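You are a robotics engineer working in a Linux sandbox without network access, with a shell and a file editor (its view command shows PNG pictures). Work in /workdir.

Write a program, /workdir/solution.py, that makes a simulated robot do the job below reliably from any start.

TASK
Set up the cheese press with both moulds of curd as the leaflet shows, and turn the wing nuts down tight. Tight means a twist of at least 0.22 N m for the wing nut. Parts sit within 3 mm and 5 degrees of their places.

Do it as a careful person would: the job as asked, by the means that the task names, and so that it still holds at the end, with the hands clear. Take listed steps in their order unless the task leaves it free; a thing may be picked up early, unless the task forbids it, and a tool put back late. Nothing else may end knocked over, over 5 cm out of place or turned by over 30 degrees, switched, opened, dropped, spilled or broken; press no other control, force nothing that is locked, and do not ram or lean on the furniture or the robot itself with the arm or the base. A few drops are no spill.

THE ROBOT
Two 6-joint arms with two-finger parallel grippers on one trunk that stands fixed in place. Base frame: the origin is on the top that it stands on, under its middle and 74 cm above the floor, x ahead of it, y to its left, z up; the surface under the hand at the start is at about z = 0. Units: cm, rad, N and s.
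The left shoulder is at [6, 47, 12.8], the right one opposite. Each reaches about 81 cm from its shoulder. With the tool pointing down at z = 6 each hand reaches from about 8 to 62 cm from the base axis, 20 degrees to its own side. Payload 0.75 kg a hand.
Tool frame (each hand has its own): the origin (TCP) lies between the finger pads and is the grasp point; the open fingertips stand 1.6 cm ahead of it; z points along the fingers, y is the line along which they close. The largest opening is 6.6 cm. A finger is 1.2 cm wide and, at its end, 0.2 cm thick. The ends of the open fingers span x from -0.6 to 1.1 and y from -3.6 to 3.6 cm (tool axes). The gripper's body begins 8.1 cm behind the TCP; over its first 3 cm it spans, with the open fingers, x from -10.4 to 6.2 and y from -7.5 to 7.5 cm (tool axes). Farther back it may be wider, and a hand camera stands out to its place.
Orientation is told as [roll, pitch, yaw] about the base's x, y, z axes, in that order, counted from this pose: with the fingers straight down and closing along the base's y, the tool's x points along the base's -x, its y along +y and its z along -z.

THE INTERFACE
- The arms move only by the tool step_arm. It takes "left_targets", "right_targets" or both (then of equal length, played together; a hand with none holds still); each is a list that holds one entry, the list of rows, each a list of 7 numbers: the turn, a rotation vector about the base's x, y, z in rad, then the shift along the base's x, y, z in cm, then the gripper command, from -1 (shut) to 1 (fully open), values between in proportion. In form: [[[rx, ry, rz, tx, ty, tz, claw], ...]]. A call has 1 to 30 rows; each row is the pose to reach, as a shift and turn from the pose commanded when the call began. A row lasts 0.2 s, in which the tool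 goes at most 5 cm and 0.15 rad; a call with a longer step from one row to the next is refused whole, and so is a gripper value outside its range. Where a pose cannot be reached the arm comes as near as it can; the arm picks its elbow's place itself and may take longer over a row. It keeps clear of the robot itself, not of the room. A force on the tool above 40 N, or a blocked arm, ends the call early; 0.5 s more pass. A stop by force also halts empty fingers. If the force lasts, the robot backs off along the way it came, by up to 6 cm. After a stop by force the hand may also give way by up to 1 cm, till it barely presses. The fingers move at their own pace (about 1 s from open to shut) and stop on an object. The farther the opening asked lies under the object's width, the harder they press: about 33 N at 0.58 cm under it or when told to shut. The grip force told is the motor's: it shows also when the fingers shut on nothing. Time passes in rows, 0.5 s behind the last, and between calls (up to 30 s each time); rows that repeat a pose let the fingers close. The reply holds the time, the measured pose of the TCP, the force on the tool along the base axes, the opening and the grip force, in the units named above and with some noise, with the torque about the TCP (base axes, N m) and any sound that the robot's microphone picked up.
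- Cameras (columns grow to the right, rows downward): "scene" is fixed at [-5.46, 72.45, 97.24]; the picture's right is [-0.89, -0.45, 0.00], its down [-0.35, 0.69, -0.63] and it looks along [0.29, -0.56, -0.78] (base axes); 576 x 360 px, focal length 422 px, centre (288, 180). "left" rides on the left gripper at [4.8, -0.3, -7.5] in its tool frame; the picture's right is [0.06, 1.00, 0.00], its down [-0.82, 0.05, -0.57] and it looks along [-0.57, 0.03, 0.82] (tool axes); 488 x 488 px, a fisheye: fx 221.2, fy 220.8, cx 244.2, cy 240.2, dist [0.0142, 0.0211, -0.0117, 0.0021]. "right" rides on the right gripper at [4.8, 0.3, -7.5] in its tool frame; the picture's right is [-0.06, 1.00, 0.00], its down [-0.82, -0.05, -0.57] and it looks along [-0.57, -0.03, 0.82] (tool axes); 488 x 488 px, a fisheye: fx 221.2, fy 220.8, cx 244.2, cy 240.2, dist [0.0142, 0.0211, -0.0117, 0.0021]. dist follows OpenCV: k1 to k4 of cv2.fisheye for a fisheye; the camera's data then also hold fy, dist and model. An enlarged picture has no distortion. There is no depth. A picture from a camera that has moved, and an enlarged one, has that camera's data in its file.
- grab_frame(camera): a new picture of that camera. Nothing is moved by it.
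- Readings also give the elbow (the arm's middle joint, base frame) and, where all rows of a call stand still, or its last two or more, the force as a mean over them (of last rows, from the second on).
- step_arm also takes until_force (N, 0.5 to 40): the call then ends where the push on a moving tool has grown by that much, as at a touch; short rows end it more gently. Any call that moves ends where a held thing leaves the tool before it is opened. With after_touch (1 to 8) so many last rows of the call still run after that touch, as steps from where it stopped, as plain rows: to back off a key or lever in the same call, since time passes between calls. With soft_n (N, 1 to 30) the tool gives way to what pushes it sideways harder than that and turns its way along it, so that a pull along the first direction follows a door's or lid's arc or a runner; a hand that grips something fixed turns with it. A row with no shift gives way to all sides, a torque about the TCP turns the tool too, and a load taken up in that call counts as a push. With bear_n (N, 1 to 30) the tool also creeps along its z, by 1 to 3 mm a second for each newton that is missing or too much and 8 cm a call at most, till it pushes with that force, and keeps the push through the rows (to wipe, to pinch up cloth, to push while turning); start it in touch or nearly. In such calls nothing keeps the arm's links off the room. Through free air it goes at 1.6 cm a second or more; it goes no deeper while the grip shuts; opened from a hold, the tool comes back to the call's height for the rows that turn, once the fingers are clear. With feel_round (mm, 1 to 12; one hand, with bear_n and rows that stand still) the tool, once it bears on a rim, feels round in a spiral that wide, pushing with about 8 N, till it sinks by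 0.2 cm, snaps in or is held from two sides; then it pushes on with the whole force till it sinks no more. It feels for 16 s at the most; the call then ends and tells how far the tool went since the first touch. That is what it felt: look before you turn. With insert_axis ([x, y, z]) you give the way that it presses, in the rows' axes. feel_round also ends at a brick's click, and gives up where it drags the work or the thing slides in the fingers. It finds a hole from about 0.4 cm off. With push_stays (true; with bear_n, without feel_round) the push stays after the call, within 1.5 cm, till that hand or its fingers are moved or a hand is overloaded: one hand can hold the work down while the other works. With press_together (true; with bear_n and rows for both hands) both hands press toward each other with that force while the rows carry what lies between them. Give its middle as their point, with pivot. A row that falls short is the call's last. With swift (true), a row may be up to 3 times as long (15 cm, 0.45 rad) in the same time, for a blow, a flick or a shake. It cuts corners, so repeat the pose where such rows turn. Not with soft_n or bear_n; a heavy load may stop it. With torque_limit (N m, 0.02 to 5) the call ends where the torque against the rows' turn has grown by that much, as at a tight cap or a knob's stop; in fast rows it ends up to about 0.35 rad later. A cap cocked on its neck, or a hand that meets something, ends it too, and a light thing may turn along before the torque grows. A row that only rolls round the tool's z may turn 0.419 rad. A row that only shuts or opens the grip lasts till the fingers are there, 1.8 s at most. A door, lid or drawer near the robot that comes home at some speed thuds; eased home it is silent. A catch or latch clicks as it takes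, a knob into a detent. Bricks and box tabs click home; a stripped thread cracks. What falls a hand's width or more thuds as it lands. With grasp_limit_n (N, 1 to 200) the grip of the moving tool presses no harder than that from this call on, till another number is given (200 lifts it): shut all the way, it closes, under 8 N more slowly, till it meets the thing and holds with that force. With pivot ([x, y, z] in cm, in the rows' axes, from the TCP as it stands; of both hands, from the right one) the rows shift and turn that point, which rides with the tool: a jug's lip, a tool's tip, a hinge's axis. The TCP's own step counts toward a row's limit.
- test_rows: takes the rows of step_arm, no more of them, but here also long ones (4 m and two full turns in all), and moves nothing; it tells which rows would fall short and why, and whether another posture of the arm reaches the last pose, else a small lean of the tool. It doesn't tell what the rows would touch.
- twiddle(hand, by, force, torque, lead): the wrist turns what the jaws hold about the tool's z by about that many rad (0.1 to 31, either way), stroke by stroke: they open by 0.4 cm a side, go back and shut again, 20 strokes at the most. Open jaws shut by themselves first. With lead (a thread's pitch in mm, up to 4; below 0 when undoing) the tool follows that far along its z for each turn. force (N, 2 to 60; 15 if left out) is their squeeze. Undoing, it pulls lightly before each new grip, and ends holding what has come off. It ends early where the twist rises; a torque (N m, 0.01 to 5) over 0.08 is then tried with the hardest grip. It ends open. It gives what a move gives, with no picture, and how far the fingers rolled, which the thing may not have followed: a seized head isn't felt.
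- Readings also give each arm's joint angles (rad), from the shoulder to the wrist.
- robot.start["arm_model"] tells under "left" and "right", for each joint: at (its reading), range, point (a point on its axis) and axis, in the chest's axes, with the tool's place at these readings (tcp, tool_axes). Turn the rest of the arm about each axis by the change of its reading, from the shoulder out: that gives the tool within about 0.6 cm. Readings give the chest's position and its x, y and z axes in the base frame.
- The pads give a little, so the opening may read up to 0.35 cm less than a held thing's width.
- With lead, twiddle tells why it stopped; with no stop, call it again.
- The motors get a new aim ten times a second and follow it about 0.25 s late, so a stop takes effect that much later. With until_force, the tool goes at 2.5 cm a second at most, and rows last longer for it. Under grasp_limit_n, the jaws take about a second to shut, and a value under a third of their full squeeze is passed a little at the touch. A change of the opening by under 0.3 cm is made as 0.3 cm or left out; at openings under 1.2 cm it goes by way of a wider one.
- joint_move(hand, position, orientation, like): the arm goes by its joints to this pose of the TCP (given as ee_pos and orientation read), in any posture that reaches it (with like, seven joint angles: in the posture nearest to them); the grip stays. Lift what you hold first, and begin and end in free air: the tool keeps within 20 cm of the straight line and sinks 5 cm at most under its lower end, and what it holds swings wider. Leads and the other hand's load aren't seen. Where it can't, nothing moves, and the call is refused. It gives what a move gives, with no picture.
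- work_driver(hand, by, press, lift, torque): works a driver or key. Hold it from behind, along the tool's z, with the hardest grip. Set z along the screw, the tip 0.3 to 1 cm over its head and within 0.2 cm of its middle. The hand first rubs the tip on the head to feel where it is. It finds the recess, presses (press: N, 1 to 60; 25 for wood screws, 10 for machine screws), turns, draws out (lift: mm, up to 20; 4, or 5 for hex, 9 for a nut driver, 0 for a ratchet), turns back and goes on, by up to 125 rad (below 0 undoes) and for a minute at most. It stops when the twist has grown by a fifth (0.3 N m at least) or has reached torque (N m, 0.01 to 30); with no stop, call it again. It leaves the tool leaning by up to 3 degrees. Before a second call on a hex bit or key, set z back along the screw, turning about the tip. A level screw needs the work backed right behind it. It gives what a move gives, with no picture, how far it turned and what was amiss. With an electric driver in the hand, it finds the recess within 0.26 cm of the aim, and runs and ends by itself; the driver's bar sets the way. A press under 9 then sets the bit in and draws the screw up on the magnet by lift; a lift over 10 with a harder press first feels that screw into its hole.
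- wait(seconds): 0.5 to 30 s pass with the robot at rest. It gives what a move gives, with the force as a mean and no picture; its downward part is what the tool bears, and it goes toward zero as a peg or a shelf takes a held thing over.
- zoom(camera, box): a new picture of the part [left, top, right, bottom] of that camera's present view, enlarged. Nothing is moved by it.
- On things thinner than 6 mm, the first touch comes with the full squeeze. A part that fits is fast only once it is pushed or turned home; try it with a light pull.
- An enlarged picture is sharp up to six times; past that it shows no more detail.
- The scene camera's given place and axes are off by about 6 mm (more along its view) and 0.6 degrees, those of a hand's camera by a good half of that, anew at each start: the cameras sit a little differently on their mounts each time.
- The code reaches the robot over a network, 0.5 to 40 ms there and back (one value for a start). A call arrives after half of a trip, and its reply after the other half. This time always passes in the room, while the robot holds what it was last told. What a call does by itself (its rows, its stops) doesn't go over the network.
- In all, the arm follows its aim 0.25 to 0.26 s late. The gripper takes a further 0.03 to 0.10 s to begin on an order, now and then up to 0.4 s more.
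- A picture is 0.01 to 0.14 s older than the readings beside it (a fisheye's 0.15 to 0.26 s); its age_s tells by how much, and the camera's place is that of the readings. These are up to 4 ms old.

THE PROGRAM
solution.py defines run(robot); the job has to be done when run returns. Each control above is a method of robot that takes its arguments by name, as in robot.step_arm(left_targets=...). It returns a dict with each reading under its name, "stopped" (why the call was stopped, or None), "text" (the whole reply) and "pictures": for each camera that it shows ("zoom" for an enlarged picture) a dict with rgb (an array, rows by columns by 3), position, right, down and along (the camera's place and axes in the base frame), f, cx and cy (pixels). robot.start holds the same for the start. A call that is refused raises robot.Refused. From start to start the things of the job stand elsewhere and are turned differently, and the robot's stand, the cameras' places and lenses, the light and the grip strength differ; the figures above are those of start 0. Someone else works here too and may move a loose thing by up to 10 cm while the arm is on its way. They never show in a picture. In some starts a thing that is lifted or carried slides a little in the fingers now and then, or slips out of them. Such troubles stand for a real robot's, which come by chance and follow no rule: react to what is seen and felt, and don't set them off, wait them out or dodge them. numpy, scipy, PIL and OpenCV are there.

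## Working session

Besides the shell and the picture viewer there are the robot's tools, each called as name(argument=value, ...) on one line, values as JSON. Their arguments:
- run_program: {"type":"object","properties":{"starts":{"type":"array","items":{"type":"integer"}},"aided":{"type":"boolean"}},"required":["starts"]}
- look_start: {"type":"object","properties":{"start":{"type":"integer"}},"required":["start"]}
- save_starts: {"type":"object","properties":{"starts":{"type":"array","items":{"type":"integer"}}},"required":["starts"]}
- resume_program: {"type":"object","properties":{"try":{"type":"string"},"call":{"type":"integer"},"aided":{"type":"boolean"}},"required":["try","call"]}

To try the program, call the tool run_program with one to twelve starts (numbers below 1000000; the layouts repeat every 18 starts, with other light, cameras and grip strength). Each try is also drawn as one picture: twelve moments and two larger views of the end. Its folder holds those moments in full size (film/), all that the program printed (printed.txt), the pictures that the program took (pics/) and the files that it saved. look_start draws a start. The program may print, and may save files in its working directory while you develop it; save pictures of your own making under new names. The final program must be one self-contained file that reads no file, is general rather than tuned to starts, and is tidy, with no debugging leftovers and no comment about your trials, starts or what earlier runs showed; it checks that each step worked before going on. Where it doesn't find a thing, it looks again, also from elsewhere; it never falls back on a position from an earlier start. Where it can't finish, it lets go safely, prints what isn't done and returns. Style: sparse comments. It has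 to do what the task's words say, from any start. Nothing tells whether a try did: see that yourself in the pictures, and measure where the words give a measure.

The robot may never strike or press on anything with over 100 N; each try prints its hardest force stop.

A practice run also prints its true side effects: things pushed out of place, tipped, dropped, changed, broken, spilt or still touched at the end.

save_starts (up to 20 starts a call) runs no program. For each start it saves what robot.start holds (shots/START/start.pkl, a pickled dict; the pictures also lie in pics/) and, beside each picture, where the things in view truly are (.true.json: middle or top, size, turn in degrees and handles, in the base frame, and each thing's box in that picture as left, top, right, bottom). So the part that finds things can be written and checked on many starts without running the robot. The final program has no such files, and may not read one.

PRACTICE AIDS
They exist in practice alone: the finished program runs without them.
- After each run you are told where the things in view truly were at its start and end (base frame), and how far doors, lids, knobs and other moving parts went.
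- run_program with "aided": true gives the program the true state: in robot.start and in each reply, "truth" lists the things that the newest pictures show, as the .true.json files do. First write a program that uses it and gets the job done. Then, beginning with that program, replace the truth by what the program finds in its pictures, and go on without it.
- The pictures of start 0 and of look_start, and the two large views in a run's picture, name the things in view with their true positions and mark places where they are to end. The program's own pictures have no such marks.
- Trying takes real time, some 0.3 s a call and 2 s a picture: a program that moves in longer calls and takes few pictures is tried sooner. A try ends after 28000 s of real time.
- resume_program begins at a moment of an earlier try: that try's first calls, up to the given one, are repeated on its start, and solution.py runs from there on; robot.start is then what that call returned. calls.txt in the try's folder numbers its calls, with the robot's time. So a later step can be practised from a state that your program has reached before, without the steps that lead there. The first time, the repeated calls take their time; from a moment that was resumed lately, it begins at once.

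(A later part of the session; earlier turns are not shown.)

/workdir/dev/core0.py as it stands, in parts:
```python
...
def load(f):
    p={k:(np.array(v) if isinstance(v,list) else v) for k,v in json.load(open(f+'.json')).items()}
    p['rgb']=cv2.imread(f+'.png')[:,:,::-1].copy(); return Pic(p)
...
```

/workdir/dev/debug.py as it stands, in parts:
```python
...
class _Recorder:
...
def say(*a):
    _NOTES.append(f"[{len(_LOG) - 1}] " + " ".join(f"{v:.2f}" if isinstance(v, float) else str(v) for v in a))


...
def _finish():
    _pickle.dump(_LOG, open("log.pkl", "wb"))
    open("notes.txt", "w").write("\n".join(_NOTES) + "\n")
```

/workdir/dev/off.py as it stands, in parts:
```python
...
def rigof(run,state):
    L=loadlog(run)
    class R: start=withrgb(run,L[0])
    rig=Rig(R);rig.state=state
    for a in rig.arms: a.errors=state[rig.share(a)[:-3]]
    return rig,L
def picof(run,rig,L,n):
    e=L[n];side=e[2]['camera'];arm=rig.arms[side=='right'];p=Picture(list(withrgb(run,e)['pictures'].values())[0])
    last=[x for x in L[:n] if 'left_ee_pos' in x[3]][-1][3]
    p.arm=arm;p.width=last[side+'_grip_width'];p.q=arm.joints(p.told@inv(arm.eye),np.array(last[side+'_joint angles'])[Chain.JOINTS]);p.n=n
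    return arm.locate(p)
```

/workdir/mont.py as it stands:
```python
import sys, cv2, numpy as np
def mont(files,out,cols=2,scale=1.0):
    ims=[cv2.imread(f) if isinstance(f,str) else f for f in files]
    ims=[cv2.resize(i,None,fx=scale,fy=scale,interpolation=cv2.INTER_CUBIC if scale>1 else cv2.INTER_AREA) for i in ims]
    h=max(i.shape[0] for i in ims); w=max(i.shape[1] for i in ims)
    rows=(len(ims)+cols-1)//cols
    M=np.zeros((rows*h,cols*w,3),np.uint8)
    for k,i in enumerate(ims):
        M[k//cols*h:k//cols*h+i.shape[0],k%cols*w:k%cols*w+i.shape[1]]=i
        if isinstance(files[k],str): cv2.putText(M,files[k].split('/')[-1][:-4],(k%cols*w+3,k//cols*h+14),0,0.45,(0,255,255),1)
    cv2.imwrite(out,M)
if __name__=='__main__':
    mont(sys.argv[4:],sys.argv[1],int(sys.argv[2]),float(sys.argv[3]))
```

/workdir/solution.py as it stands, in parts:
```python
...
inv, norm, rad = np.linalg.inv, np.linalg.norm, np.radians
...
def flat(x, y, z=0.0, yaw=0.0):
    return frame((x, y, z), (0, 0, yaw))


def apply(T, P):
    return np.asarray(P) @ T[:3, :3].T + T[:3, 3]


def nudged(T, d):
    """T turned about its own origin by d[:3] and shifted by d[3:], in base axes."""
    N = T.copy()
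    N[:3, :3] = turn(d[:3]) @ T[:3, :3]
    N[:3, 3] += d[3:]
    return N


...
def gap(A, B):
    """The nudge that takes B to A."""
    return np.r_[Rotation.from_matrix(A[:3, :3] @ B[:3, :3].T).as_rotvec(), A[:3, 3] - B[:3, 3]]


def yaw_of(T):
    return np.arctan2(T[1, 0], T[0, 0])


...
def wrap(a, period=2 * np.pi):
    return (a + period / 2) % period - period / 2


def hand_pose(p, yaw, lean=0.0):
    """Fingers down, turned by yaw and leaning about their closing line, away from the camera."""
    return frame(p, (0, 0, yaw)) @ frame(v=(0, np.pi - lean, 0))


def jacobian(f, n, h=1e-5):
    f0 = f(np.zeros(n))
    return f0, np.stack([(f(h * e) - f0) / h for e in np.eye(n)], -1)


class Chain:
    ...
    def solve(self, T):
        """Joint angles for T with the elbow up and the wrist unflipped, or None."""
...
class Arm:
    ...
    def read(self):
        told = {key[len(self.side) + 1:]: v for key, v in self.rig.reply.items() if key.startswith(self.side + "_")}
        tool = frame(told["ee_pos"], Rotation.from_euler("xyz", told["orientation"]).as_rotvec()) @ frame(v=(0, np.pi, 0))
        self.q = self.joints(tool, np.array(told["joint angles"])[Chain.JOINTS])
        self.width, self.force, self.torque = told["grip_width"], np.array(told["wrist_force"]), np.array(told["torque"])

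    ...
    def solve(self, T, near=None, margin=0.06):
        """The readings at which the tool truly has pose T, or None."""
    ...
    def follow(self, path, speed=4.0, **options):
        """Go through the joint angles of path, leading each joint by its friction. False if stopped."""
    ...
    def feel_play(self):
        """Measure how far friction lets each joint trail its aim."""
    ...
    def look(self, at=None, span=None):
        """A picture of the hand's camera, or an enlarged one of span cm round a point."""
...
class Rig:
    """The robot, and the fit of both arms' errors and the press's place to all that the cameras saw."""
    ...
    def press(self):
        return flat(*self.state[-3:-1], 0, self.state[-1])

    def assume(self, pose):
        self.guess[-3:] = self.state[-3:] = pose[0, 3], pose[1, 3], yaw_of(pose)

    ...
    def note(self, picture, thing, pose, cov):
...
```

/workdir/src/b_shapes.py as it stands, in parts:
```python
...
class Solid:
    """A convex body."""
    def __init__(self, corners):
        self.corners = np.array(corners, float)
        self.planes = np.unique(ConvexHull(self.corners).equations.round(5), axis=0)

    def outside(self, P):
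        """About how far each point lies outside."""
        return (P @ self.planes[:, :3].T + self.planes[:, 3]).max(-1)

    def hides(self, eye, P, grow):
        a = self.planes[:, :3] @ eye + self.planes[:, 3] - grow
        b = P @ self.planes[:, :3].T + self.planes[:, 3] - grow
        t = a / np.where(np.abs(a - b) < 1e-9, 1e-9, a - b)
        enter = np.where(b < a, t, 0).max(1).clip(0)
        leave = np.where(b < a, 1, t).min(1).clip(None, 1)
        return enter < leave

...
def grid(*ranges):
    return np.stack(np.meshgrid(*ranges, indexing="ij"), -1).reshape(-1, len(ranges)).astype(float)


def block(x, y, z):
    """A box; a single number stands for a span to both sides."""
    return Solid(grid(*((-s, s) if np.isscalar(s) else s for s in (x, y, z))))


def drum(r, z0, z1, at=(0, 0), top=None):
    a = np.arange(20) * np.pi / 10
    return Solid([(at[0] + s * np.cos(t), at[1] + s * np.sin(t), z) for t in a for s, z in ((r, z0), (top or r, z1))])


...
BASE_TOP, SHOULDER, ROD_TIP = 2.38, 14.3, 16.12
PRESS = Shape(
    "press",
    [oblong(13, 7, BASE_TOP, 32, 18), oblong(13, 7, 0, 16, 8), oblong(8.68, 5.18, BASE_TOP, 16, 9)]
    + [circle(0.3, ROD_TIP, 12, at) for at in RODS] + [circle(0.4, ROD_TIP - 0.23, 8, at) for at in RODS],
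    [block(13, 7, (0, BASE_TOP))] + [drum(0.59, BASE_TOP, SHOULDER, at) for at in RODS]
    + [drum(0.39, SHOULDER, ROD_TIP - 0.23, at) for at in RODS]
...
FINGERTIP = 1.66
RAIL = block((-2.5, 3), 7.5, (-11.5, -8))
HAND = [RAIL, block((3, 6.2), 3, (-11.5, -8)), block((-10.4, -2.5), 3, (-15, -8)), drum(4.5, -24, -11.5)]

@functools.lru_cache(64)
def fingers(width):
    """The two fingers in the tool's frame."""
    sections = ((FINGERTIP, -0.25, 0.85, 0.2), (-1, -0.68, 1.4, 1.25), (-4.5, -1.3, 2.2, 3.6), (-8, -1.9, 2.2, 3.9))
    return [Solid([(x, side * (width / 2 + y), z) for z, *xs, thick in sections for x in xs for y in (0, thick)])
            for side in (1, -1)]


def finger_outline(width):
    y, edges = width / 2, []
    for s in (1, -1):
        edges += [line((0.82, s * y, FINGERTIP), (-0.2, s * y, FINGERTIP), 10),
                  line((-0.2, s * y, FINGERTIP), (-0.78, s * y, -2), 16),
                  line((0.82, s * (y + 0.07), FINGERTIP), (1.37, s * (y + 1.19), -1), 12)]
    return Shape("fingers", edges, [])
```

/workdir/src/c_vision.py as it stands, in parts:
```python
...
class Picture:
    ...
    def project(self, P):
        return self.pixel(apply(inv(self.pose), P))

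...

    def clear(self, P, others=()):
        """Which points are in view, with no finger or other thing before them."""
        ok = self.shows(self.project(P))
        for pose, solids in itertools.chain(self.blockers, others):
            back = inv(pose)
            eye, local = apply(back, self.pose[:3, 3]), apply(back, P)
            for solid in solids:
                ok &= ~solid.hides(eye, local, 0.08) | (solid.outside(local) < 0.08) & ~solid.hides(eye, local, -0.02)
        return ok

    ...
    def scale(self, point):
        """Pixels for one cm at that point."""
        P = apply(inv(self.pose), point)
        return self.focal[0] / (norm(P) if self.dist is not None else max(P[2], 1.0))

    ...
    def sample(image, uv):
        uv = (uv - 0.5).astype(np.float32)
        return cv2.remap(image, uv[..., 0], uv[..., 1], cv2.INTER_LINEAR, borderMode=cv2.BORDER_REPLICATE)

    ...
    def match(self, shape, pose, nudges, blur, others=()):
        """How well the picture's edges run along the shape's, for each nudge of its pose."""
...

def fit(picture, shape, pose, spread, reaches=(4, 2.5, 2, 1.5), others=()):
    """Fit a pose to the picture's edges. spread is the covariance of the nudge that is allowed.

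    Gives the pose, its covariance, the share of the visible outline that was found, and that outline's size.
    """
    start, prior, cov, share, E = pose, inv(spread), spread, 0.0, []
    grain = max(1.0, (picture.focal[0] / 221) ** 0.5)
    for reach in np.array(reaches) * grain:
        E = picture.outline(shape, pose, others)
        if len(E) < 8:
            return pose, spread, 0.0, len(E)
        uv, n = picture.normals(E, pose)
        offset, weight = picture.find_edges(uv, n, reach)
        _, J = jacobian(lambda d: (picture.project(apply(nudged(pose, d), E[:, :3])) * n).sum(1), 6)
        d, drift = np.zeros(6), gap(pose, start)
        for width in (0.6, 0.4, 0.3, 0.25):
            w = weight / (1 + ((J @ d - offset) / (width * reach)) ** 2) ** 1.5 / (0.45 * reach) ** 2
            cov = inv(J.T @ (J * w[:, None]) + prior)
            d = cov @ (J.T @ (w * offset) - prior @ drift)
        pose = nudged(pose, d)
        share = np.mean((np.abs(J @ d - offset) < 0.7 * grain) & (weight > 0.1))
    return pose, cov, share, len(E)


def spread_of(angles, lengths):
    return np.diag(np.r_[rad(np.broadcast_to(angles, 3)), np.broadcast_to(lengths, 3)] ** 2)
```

View /workdir/tmp/b.png

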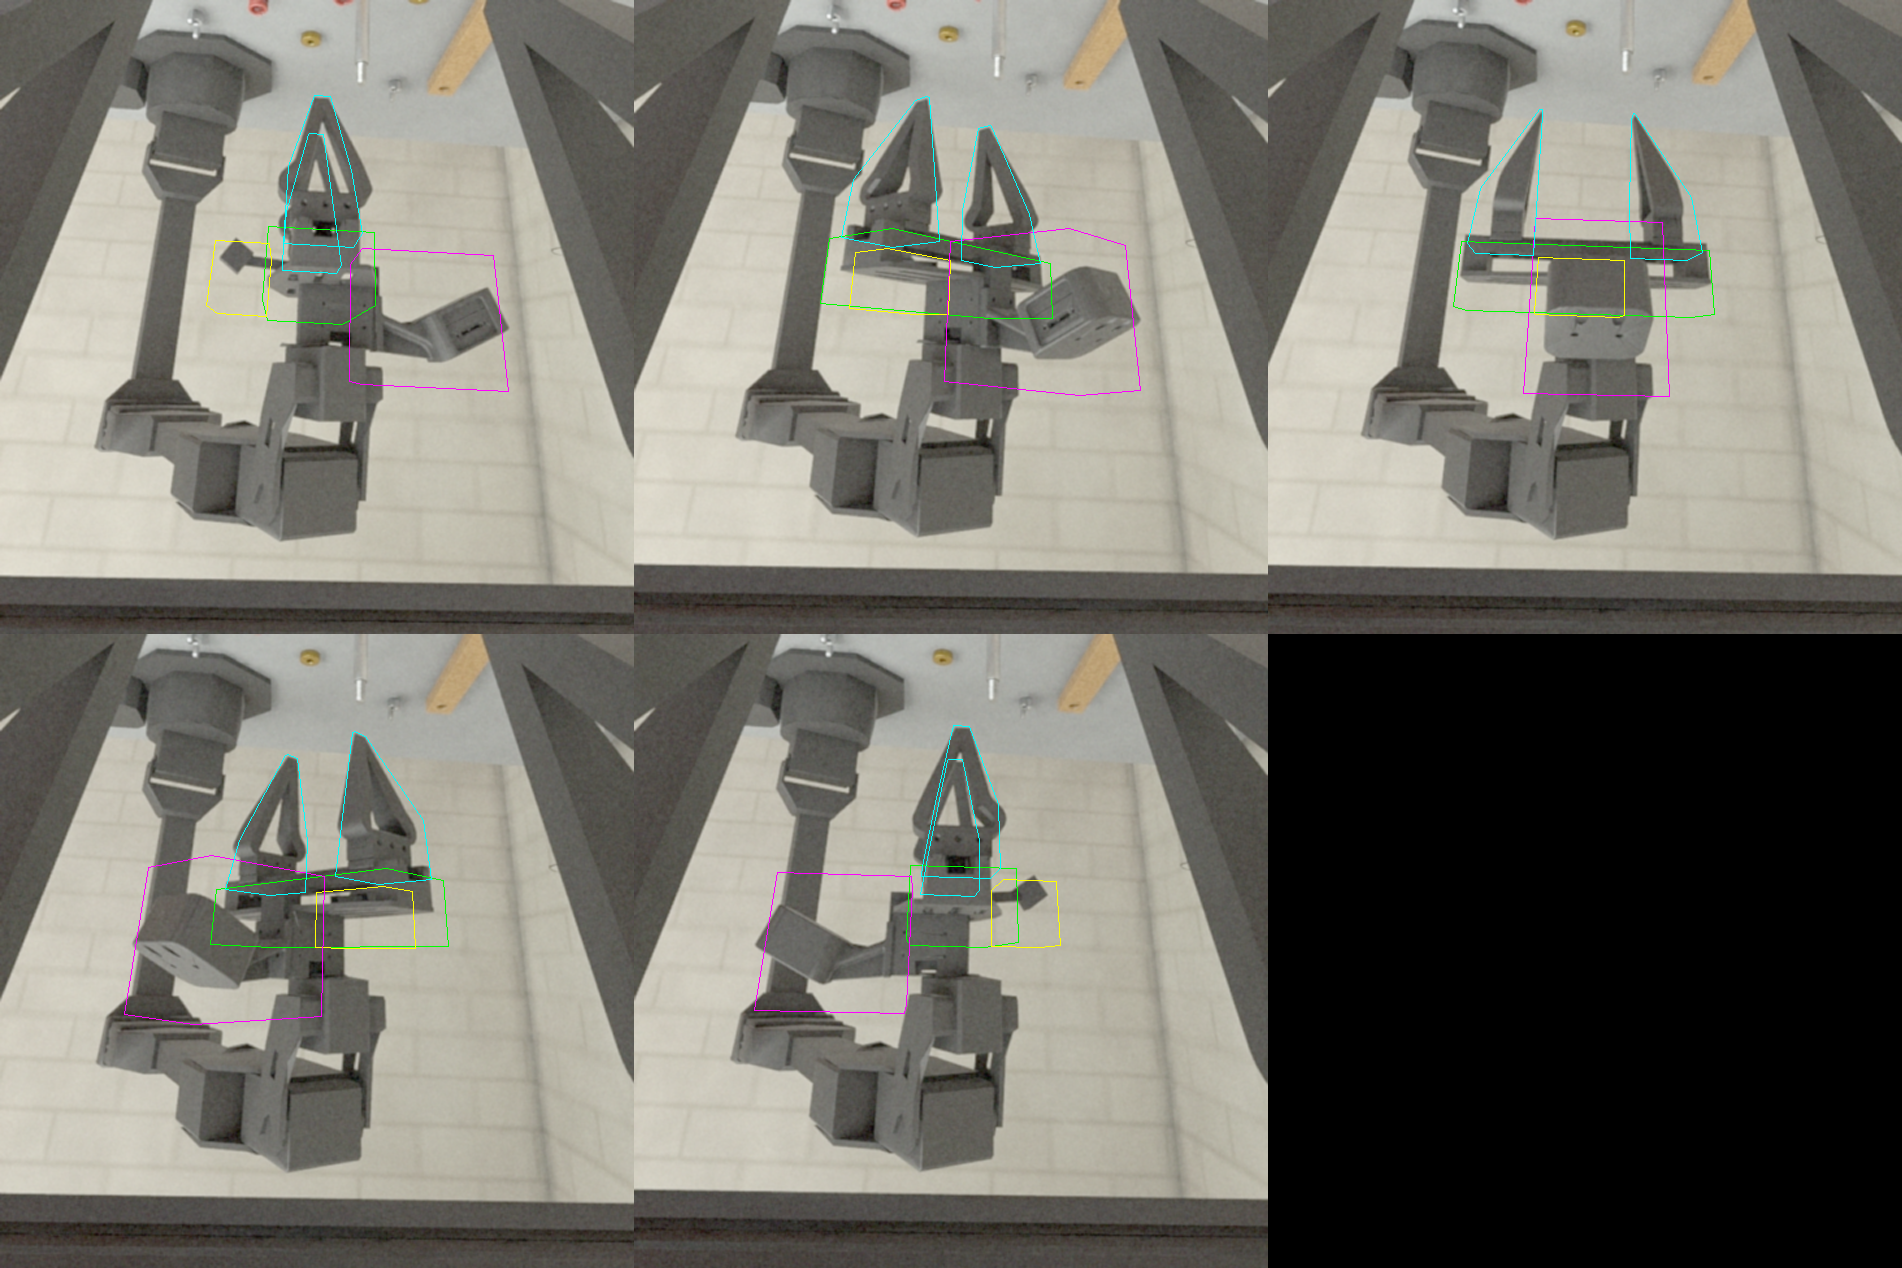

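```bash
cd /workdir && python3 - <<'E'
import json,glob,numpy as np
for s in range(18):
    T={}
    for f in glob.glob(f'shots/{s}/pics/*.true.json'):
        for t in json.load(open(f))['things']: T[t['name'],tuple(t['centre'])]=t
    T=list(T.values());lf=[t for t in T if t['name']=='leaflet'][0]
    a=np.radians(lf['yaw']);u=np.array([np.cos(a),np.sin(a)]);n=np.array([-u[1],u[0]]);n*=np.sign(n[0]);c=np.array(lf['centre'][:2])-n*9.65
    d=sorted((round(float(-(np.array(t['centre'][:2])-c)@n),1),t['name'],round(float((np.array(t['centre'][:2])-c)@u))) for t in T if t['name'] not in('leaflet','water jug') and abs((np.array(t['centre'][:2])-c)@u)<33)
    far=max(t['centre'][0] for t in T if t['name'] in('follower','cheese mould','whey pan'))
    bar=[t for t in T if t['name']=='press bar'][0];pan=[t for t in T if t['name']=='whey pan'][0]
    print(s,len(T),'front',c.round(1),lf['yaw'],'far',far,d[:2],'bar',bar['centre'][:2],bar['yaw'],'pan',pan['centre'][:2],pan['yaw'],[t['name'] for t in T if t['name'] not in('leaflet','water jug','follower','cheese mould','whey pan','press bar','press spring','spring collar','wing nut')])
E
```

```text
0 14 front [41.1 39.3] -96.0 far 40.9 [(-2.9, 'cheese mould', 30), (9.2, 'follower', 0)] bar [39.6, -27.9] -117.0 pan [8.5, 16.8] -119.0 []
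1 13 front [46.2 48.3] -92.0 far 39.7 [(6.2, 'cheese mould', 8), (8.9, 'cheese mould', 18)] bar [49.8, -10.4] -114.0 pan [21.5, 34.7] -99.0 []
2 14 front [52.8 17.4] -93.0 far 45.3 [(8.3, 'cheese mould', -10), (8.4, 'cheese mould', 7)] bar [39.3, -34.5] -99.0 pan [17.1, 27.6] -116.0 []
3 14 front [45.2 31.8] -94.0 far 34.8 [(9.4, 'cheese mould', 14), (10.4, 'follower', 1)] bar [36.9, -30.2] -118.0 pan [12.7, 18.2] -124.0 []
4 14 front [38.8 32.5] -96.0 far 32.2 [(4.9, 'cheese mould', 17), (6.0, 'cheese mould', 8)] bar [36.4, -33.2] -79.0 pan [21.4, 22.6] -84.0 []
5 14 front [49.5 32.9] -106.0 far 36.3 [(9.7, 'cheese mould', 14), (15.1, 'cheese mould', 6)] bar [41.0, -23.7] -102.0 pan [15.1, 19.6] -52.0 []
6 14 front [53.8 26.5] -90.0 far 42.9 [(10.9, 'cheese mould', 11), (19.0, 'follower', -12)] bar [46.3, -26.9] -111.0 pan [16.2, 25.2] -111.0 []
7 14 front [39.4 14. ] -94.0 far 31.5 [(8.0, 'cheese mould', -1), (11.0, 'follower', -18)] bar [40.4, -33.0] -90.0 pan [12.8, 19.7] -97.0 []
8 14 front [38.3 35.2] -88.0 far 30.3 [(7.8, 'follower', -4), (9.2, 'cheese mould', 6)] bar [31.2, -32.0] -69.0 pan [9.0, 25.9] -116.0 []
9 14 front [42.4 22.6] -82.0 far 31.9 [(8.5, 'follower', -15), (9.2, 'follower', -24)] bar [35.5, -25.9] -95.0 pan [7.5, 19.4] -87.0 []
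10 14 front [40.4 38.1] -97.0 far 30.2 [(9.1, 'cheese mould', 10), (13.0, 'follower', -2)] bar [38.9, -16.5] -117.0 pan [9.1, 22.4] -110.0 []
11 13 front [45.1 51.7] -95.0 far 37.5 [(6.0, 'cheese mould', 21), (7.6, 'follower', 0)] bar [47.0, -21.6] -118.0 pan [15.2, 26.2] -123.0 []
12 14 front [47.1 19.9] -91.0 far 36.7 [(10.7, 'follower', -20), (11.1, 'cheese mould', -12)] bar [40.9, -29.3] -94.0 pan [18.3, 20.4] -122.0 []
13 14 front [37.6 22.6] -90.0 far 30.6 [(7.0, 'cheese mould', -1), (9.8, 'cheese mould', 8)] bar [36.7, -33.1] -93.0 pan [7.4, 17.6] -77.0 []
14 14 front [38.1 39. ] -88.0 far 31.7 [(6.1, 'follower', -9), (6.9, 'cheese mould', 15)] bar [35.8, -25.9] -115.0 pan [7.1, 21.9] -89.0 []
15 13 front [46.5 29.4] -98.0 far 39.0 [(9.5, 'cheese mould', 2), (10.0, 'cheese mould', -10)] bar [46.5, -9.2] -114.0 pan [24.9, 38.4] -87.0 []
16 14 front [48.2 26.5] -90.0 far 39.8 [(8.4, 'cheese mould', -1), (12.2, 'cheese mould', 18)] bar [33.6, -33.1] -102.0 pan [12.6, 18.3] -77.0 []
17 14 front [42.6 43.6] -102.0 far 32.3 [(10.8, 'cheese mould', 12), (10.8, 'follower', -1)] bar [33.1, -25.0] -77.0 pan [8.4, 22.5] -89.0 []
```

```bash
cd /workdir && python3 - <<'E'
s=open('src/b_shapes.py').read()
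a=s.index("RAIL = block");b=s.index("@functools")
s=s[:a]+'''RAIL = block((-2.3, 2.7), 7.5, (-10.6, -8))
HAND = [RAIL, Solid([(x, s * y, z) for x, y in ((2.7, 7.5), (4.6, 4)) for s in (1, -1) for z in (-10.6, -8.8)]),
        block((2.7, 6.2), 1.6, (-10, -7.7)), block((-10.5, -2.3), 2.6, (-14.6, -9.6)), drum(4.5, -24, -10.6)]


'''+s[b:]
s=s.replace("((FINGERTIP, -0.25, 0.85, 0.2), (-1, -0.68, 1.4, 1.25), (-4.5, -1.3, 2.2, 3.6), (-8, -1.9, 2.2, 3.9))","((FINGERTIP, -0.25, 0.85, 0.2), (-1, -0.8, 1.45, 1.25), (-5, -2, 2.5, 3.0), (-8, -2, 2.5, 3.4))")
open('src/b_shapes.py','w').write(s)
E
cat > src/e_find.py <<'E'


# ---------------------------------------------------------------- finding things

# Ranges of log(red / green) and log(blue / green), taken against the table's grey.
TINTS = {"blue": ((-1.5, -0.12), (0.1, 1.2)), "red": ((0.55, 3), (-0.7, 0.4)), "wood": ((0.1, 0.6), (-1.1, -0.2)),
         "brass": ((-0.15, 0.65), (-3, -0.3)), "curd": ((-0.15, 0.25), (-0.8, -0.07)), "grey": ((-0.2, 0.2), (-0.3, 0.25))}


def tinted(rgb, grey, colour):
    c = np.log((rgb + 8) / (grey + 8))
    (r0, r1), (b0, b1) = TINTS[colour]
    red, blue = c[..., 0] - c[..., 1], c[..., 2] - c[..., 1]
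    return (red > r0) & (red < r1) & (blue > b0) & (blue < b1)


def disc(radius):
    return cv2.getStructuringElement(cv2.MORPH_ELLIPSE, (2 * radius + 1,) * 2)


class Chart:
    """The table from above, as one picture shows it."""
    CELL = 0.25

    def __init__(self, picture, z, known=()):
        eye = picture.pose[:3, 3]
        low = np.maximum(eye[:2] - 1.4 * eye[2], (-6, -66))
        high = np.minimum(eye[:2] + 1.4 * eye[2], (62, 66))
        xs, ys = (np.arange(a, b, self.CELL) for a, b in zip(low, high))
        P = grid(xs, ys, [z]).reshape(len(xs), len(ys), 3)
        self.low, self.z = low, z
        self.rgb = picture.sample(picture.rgb, picture.project(P))
        few = P[1::3, 1::3]
        seen = picture.clear(few.reshape(-1, 3), known, 0.25).reshape(few.shape[:2]) & (norm(few - eye, axis=2) < 1.7 * eye[2])
        self.seen = cv2.erode(cv2.resize(seen.astype(np.uint8), P.shape[1::-1], interpolation=cv2.INTER_NEAREST), disc(2)) > 0
        self.grey = np.median(self.rgb[self.seen], 0) if self.seen.any() else np.full(3, 128.0)

    def patches(self, mask, close=2):
        """Middle, area, length, breadth and direction of each patch of the mask."""
        mask = cv2.morphologyEx((mask & self.seen).astype(np.uint8), cv2.MORPH_CLOSE, disc(close))
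        found = []
        for contour in cv2.findContours(mask, cv2.RETR_EXTERNAL, cv2.CHAIN_APPROX_NONE)[0]:
            corners = cv2.boxPoints(cv2.minAreaRect(contour))[:, ::-1] * self.CELL + self.low
            short, long = sorted((corners[1] - corners[0], corners[2] - corners[1]), key=norm)
            found.append((corners.mean(0), cv2.contourArea(contour) * self.CELL ** 2, norm(long), norm(short),
                          np.arctan2(long[1], long[0])))
        return sorted(found, key=lambda patch: -patch[1])


def search(picture, shape, pose, reach, step, swing=0.0, others=()):
    """The pose near the given one, on the same level, whose outline agrees best with the picture."""
    shifts = np.arange(-reach, reach + step / 2, step)
    yaws = np.linspace(-swing, swing, 2 * int(np.ceil(swing * shape.radius / step / 2)) + 1)
    nudges = grid([0], [0], yaws, shifts, shifts, [0])
    blur = 0.7 * step * picture.scale(apply(pose, shape.middle))
    scores = np.concatenate([picture.match(shape, pose, part, blur, others)
                             for part in np.array_split(nudges, len(nudges) // 4000 + 1)])
    return nudged(pose, nudges[scores.argmax()]), scores.max()


def camera_spread(picture, pose, angle, length):
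    """How a thing seems to move when the camera's pose is that uncertain."""
    G = jacobian(lambda d: gap(picture.pose @ inv(nudged(picture.pose, d)) @ pose, pose), 6)[1]
    return G @ spread_of(angle, length) @ G.T


def find_press(picture):
    chart = Chart(picture, BASE_TOP)
    for middle, area, *_, yaw in chart.patches(tinted(chart.rgb, chart.grey, "wood"))[:2]:
        for quarter in (0, 1) if area > 120 else ():
            pose = search(picture, PRESS, flat(*middle, 0, wrap(yaw + quarter * np.pi / 2, np.pi)), 4, 0.7, 0.25)[0]
            pose, cov, share, n = fit(picture, PRESS, pose, camera_spread(picture, pose, 3, 1.5), WIDE)
            if share > 0.7 and n > 120:
                return pose, cov
    return None
E
python3 - <<'E'
s=open('/workdir/src/c_vision.py').read()
s=s.replace("def clear(self, P, others=()):","def clear(self, P, others=(), margin=0.08):")
s=s.replace("""                ok &= ~solid.hides(eye, local, 0.08) | (solid.outside(local) < 0.08) & ~solid.hides(eye, local, -0.02)
""","""                near = np.flatnonzero(ok & solid.maybe_hides(eye, local))
                L = local[near]
                ok[near] = ~solid.hides(eye, L, margin) | (solid.outside(L) < margin) & ~solid.hides(eye, L, -0.025)
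""")
s=s.replace("def fit(picture, shape, pose, spread, reaches=(4, 2.5, 2, 1.5), others=()):","WIDE, NEAR = (14, 12, 10, 8, 6, 4, 3, 2.5, 2, 1.5, 1.5), (6, 4, 3, 2.5, 2, 1.5, 1.5)\n\n\ndef fit(picture, shape, pose, spread, reaches=NEAR, others=()):")
open('/workdir/src/c_vision.py','w').write(s)
s=open('/workdir/src/b_shapes.py').read()
s=s.replace("""equations.round(5), axis=0)
""","""equations.round(5), axis=0)
        self.middle = (self.corners.min(0) + self.corners.max(0)) / 2
        self.radius = norm(self.corners - self.middle, axis=1).max()
""")
s=s.replace("""    def hides(self, eye, P, grow):
""","""    def maybe_hides(self, eye, P):
        rays = P - eye
        return norm(np.cross(rays, self.middle - eye), axis=1) < (self.radius + 0.5) * norm(rays, axis=1)

    def hides(self, eye, P, grow):
""")
open('/workdir/src/b_shapes.py','w').write(s)
E
cat > dev/c2.py <<'E'

def goto(arm, T):
    q = arm.solve(T)
    if q is None:
        say('unreachable', T[:3, 3]); return False
    arm.follow(arm.q + np.linspace(0, 1, 12)[1:, None] * (q - arm.q))
    return True


def vantage(arm, point, height, yaw, lean=0.0):
    ahead = np.array([np.cos(yaw), np.sin(yaw), 0])
    p = np.array([point[0], point[1], height]) + (4 - height * np.tan(lean)) * ahead
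    inward = (arm.chain.shoulder - p) * (1, 1, 0)
    for pull in range(0, 40, 2):
        T = hand_pose(p + pull * inward / norm(inward), yaw, lean)
        if arm.solve(T, margin=0.12) is not None:
            return T


def main(robot):
    rig = Rig(robot); left, right = rig.arms
    out = []
    goto(left, hand_pose((20, 44, 28), 0))
    for arm in (right, left):
        s = arm.sign
        goto(arm, vantage(arm, (26, s * 8), 28, 0))
        arm.feel_play(); say('play', arm.play * 1e3)
        p = arm.look(apply(arm.pose, (0, 0, 0.5)), 10); p.blockers = []
        T, cov, share, n = fit(p, finger_outline(arm.width), p.tool, camera_spread(p, p.tool, 0.6, 0.5), (24, 18) + WIDE)
        say('fingers', share, n, gap(T, p.tool)[3:]); rig.note(p, None, T, cov)
        p = arm.look(); found = find_press(p)
        if found is None:
            say('NO PRESS'); return
        T, cov = found
        if arm is right: rig.assume(T)
        elif abs(wrap(yaw_of(T) - yaw_of(rig.press))) > 1.5:
            T = T @ flat(0, 0, 0, np.pi)
        rig.note(p, PRESS, T, cov); C = rig.press[:2, 3]; out.append(('cal', len(_LOG) - 1))
        for i, (dy, z, yaw, lean) in enumerate(((10, 24, 1.2, 0), (4, 22, 2.4, 0), (2, 22, 0.1, 0), (4, 21, .7, -.3), (16, 21, 1.5, 0), (-6, 22, 1.3, .45))):
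            if goto(arm, vantage(arm, C + (0, s * dy), z, -s * yaw, lean)):
                p = arm.look(); out.append(('cal', len(_LOG) - 1))
                T, cov, share, n = fit(p, PRESS, rig.press, camera_spread(p, rig.press, 1.5, 1), WIDE if i < 3 else NEAR)
                say('sight', arm.side, share, n, np.degrees(gap(T, rig.press)[:3]), gap(T, rig.press)[3:])
                if share > 0.65 and n > 80: rig.note(p, PRESS, T, cov)
        say('errors', np.degrees(arm.errors[:8]), arm.errors[8:11], np.degrees(arm.errors[11:14]), arm.errors[14:], rig.state[-3:])
        for x, y, yaw, lean in ((14, 22, 0, 0), (32, 22, 0, 0.1), (30, 42, 0, 0.1), (18, 30, -s * 1.57, 0), (16, 34, s * 1.2, 0)):
            if goto(arm, vantage(arm, (x, s * y), 28, yaw, lean)):
                arm.look(); out.append(('survey', len(_LOG) - 1))
        if goto(arm, hand_pose((22, s * 26, 28), 0, 0.85)):
            arm.look(); out.append(('card', len(_LOG) - 1))
        goto(arm, hand_pose((20, s * 44, 28), 0))
    _pickle.dump((rig.state, out), open('views.pkl', 'wb'))


def run(robot):
    try:
        main(_Recorder(robot))
    finally:
        _finish()
E
cat src/*.py dev/debug.py dev/c2.py > solution.py; python3 - <<'E'
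exec(open('/workdir/dev/off.py').read())
import time
run='006_start7';st,V=pickle.load(open('/workdir/runs/006_start7/views.pkl','rb'));rig,L=rigof(run,st*0)
for e in L:
    if e[1]=='grab_frame':
        p=picof(run,rig,L,e[0]);t=time.time();f=find_press(p);print(e[0],time.time()-t,None if f is None else (f[0][:3,3],np.degrees(yaw_of(f[0]))))
E
```

```text
10 0.26560473442077637 None
12 0.241408109664917 None
14 0.13896894454956055 (array([26.62, -5.03,  0.17]), np.float64(-89.1908147548605))
16 0.12359476089477539 (array([26.4 , -5.07,  0.25]), np.float64(-89.12187258217385))
18 0.13962030410766602 (array([26.45, -6.56, -0.86]), np.float64(-88.49314369519124))
20 0.1481332778930664 (array([26.42, -5.19,  0.24]), np.float64(-89.00988613219856))
22 0.1288149356842041 (array([26.93, -5.75, -0.43]), np.float64(-89.93375524799))
126 0.19737982749938965 None
128 0.13373947143554688 (array([26.34, -3.59, -0.7 ]), np.float64(-90.13346848209196))
130 0.12467741966247559 (array([26.48, -3.5 , -0.65]), np.float64(-89.92147516576786))
132 0.12454462051391602 (array([26.28, -3.75, -0.39]), np.float64(89.6290704017786))
134 0.13697052001953125 (array([25.93, -3.38, -1.41]), np.float64(-90.97721716440506))
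136 0.12711405754089355 (array([26.61, -4.23, -0.55]), np.float64(89.56752305230798))
138 0.13472843170166016 (array([26.5 , -3.24, -1.11]), np.float64(-89.5636151197127))
```

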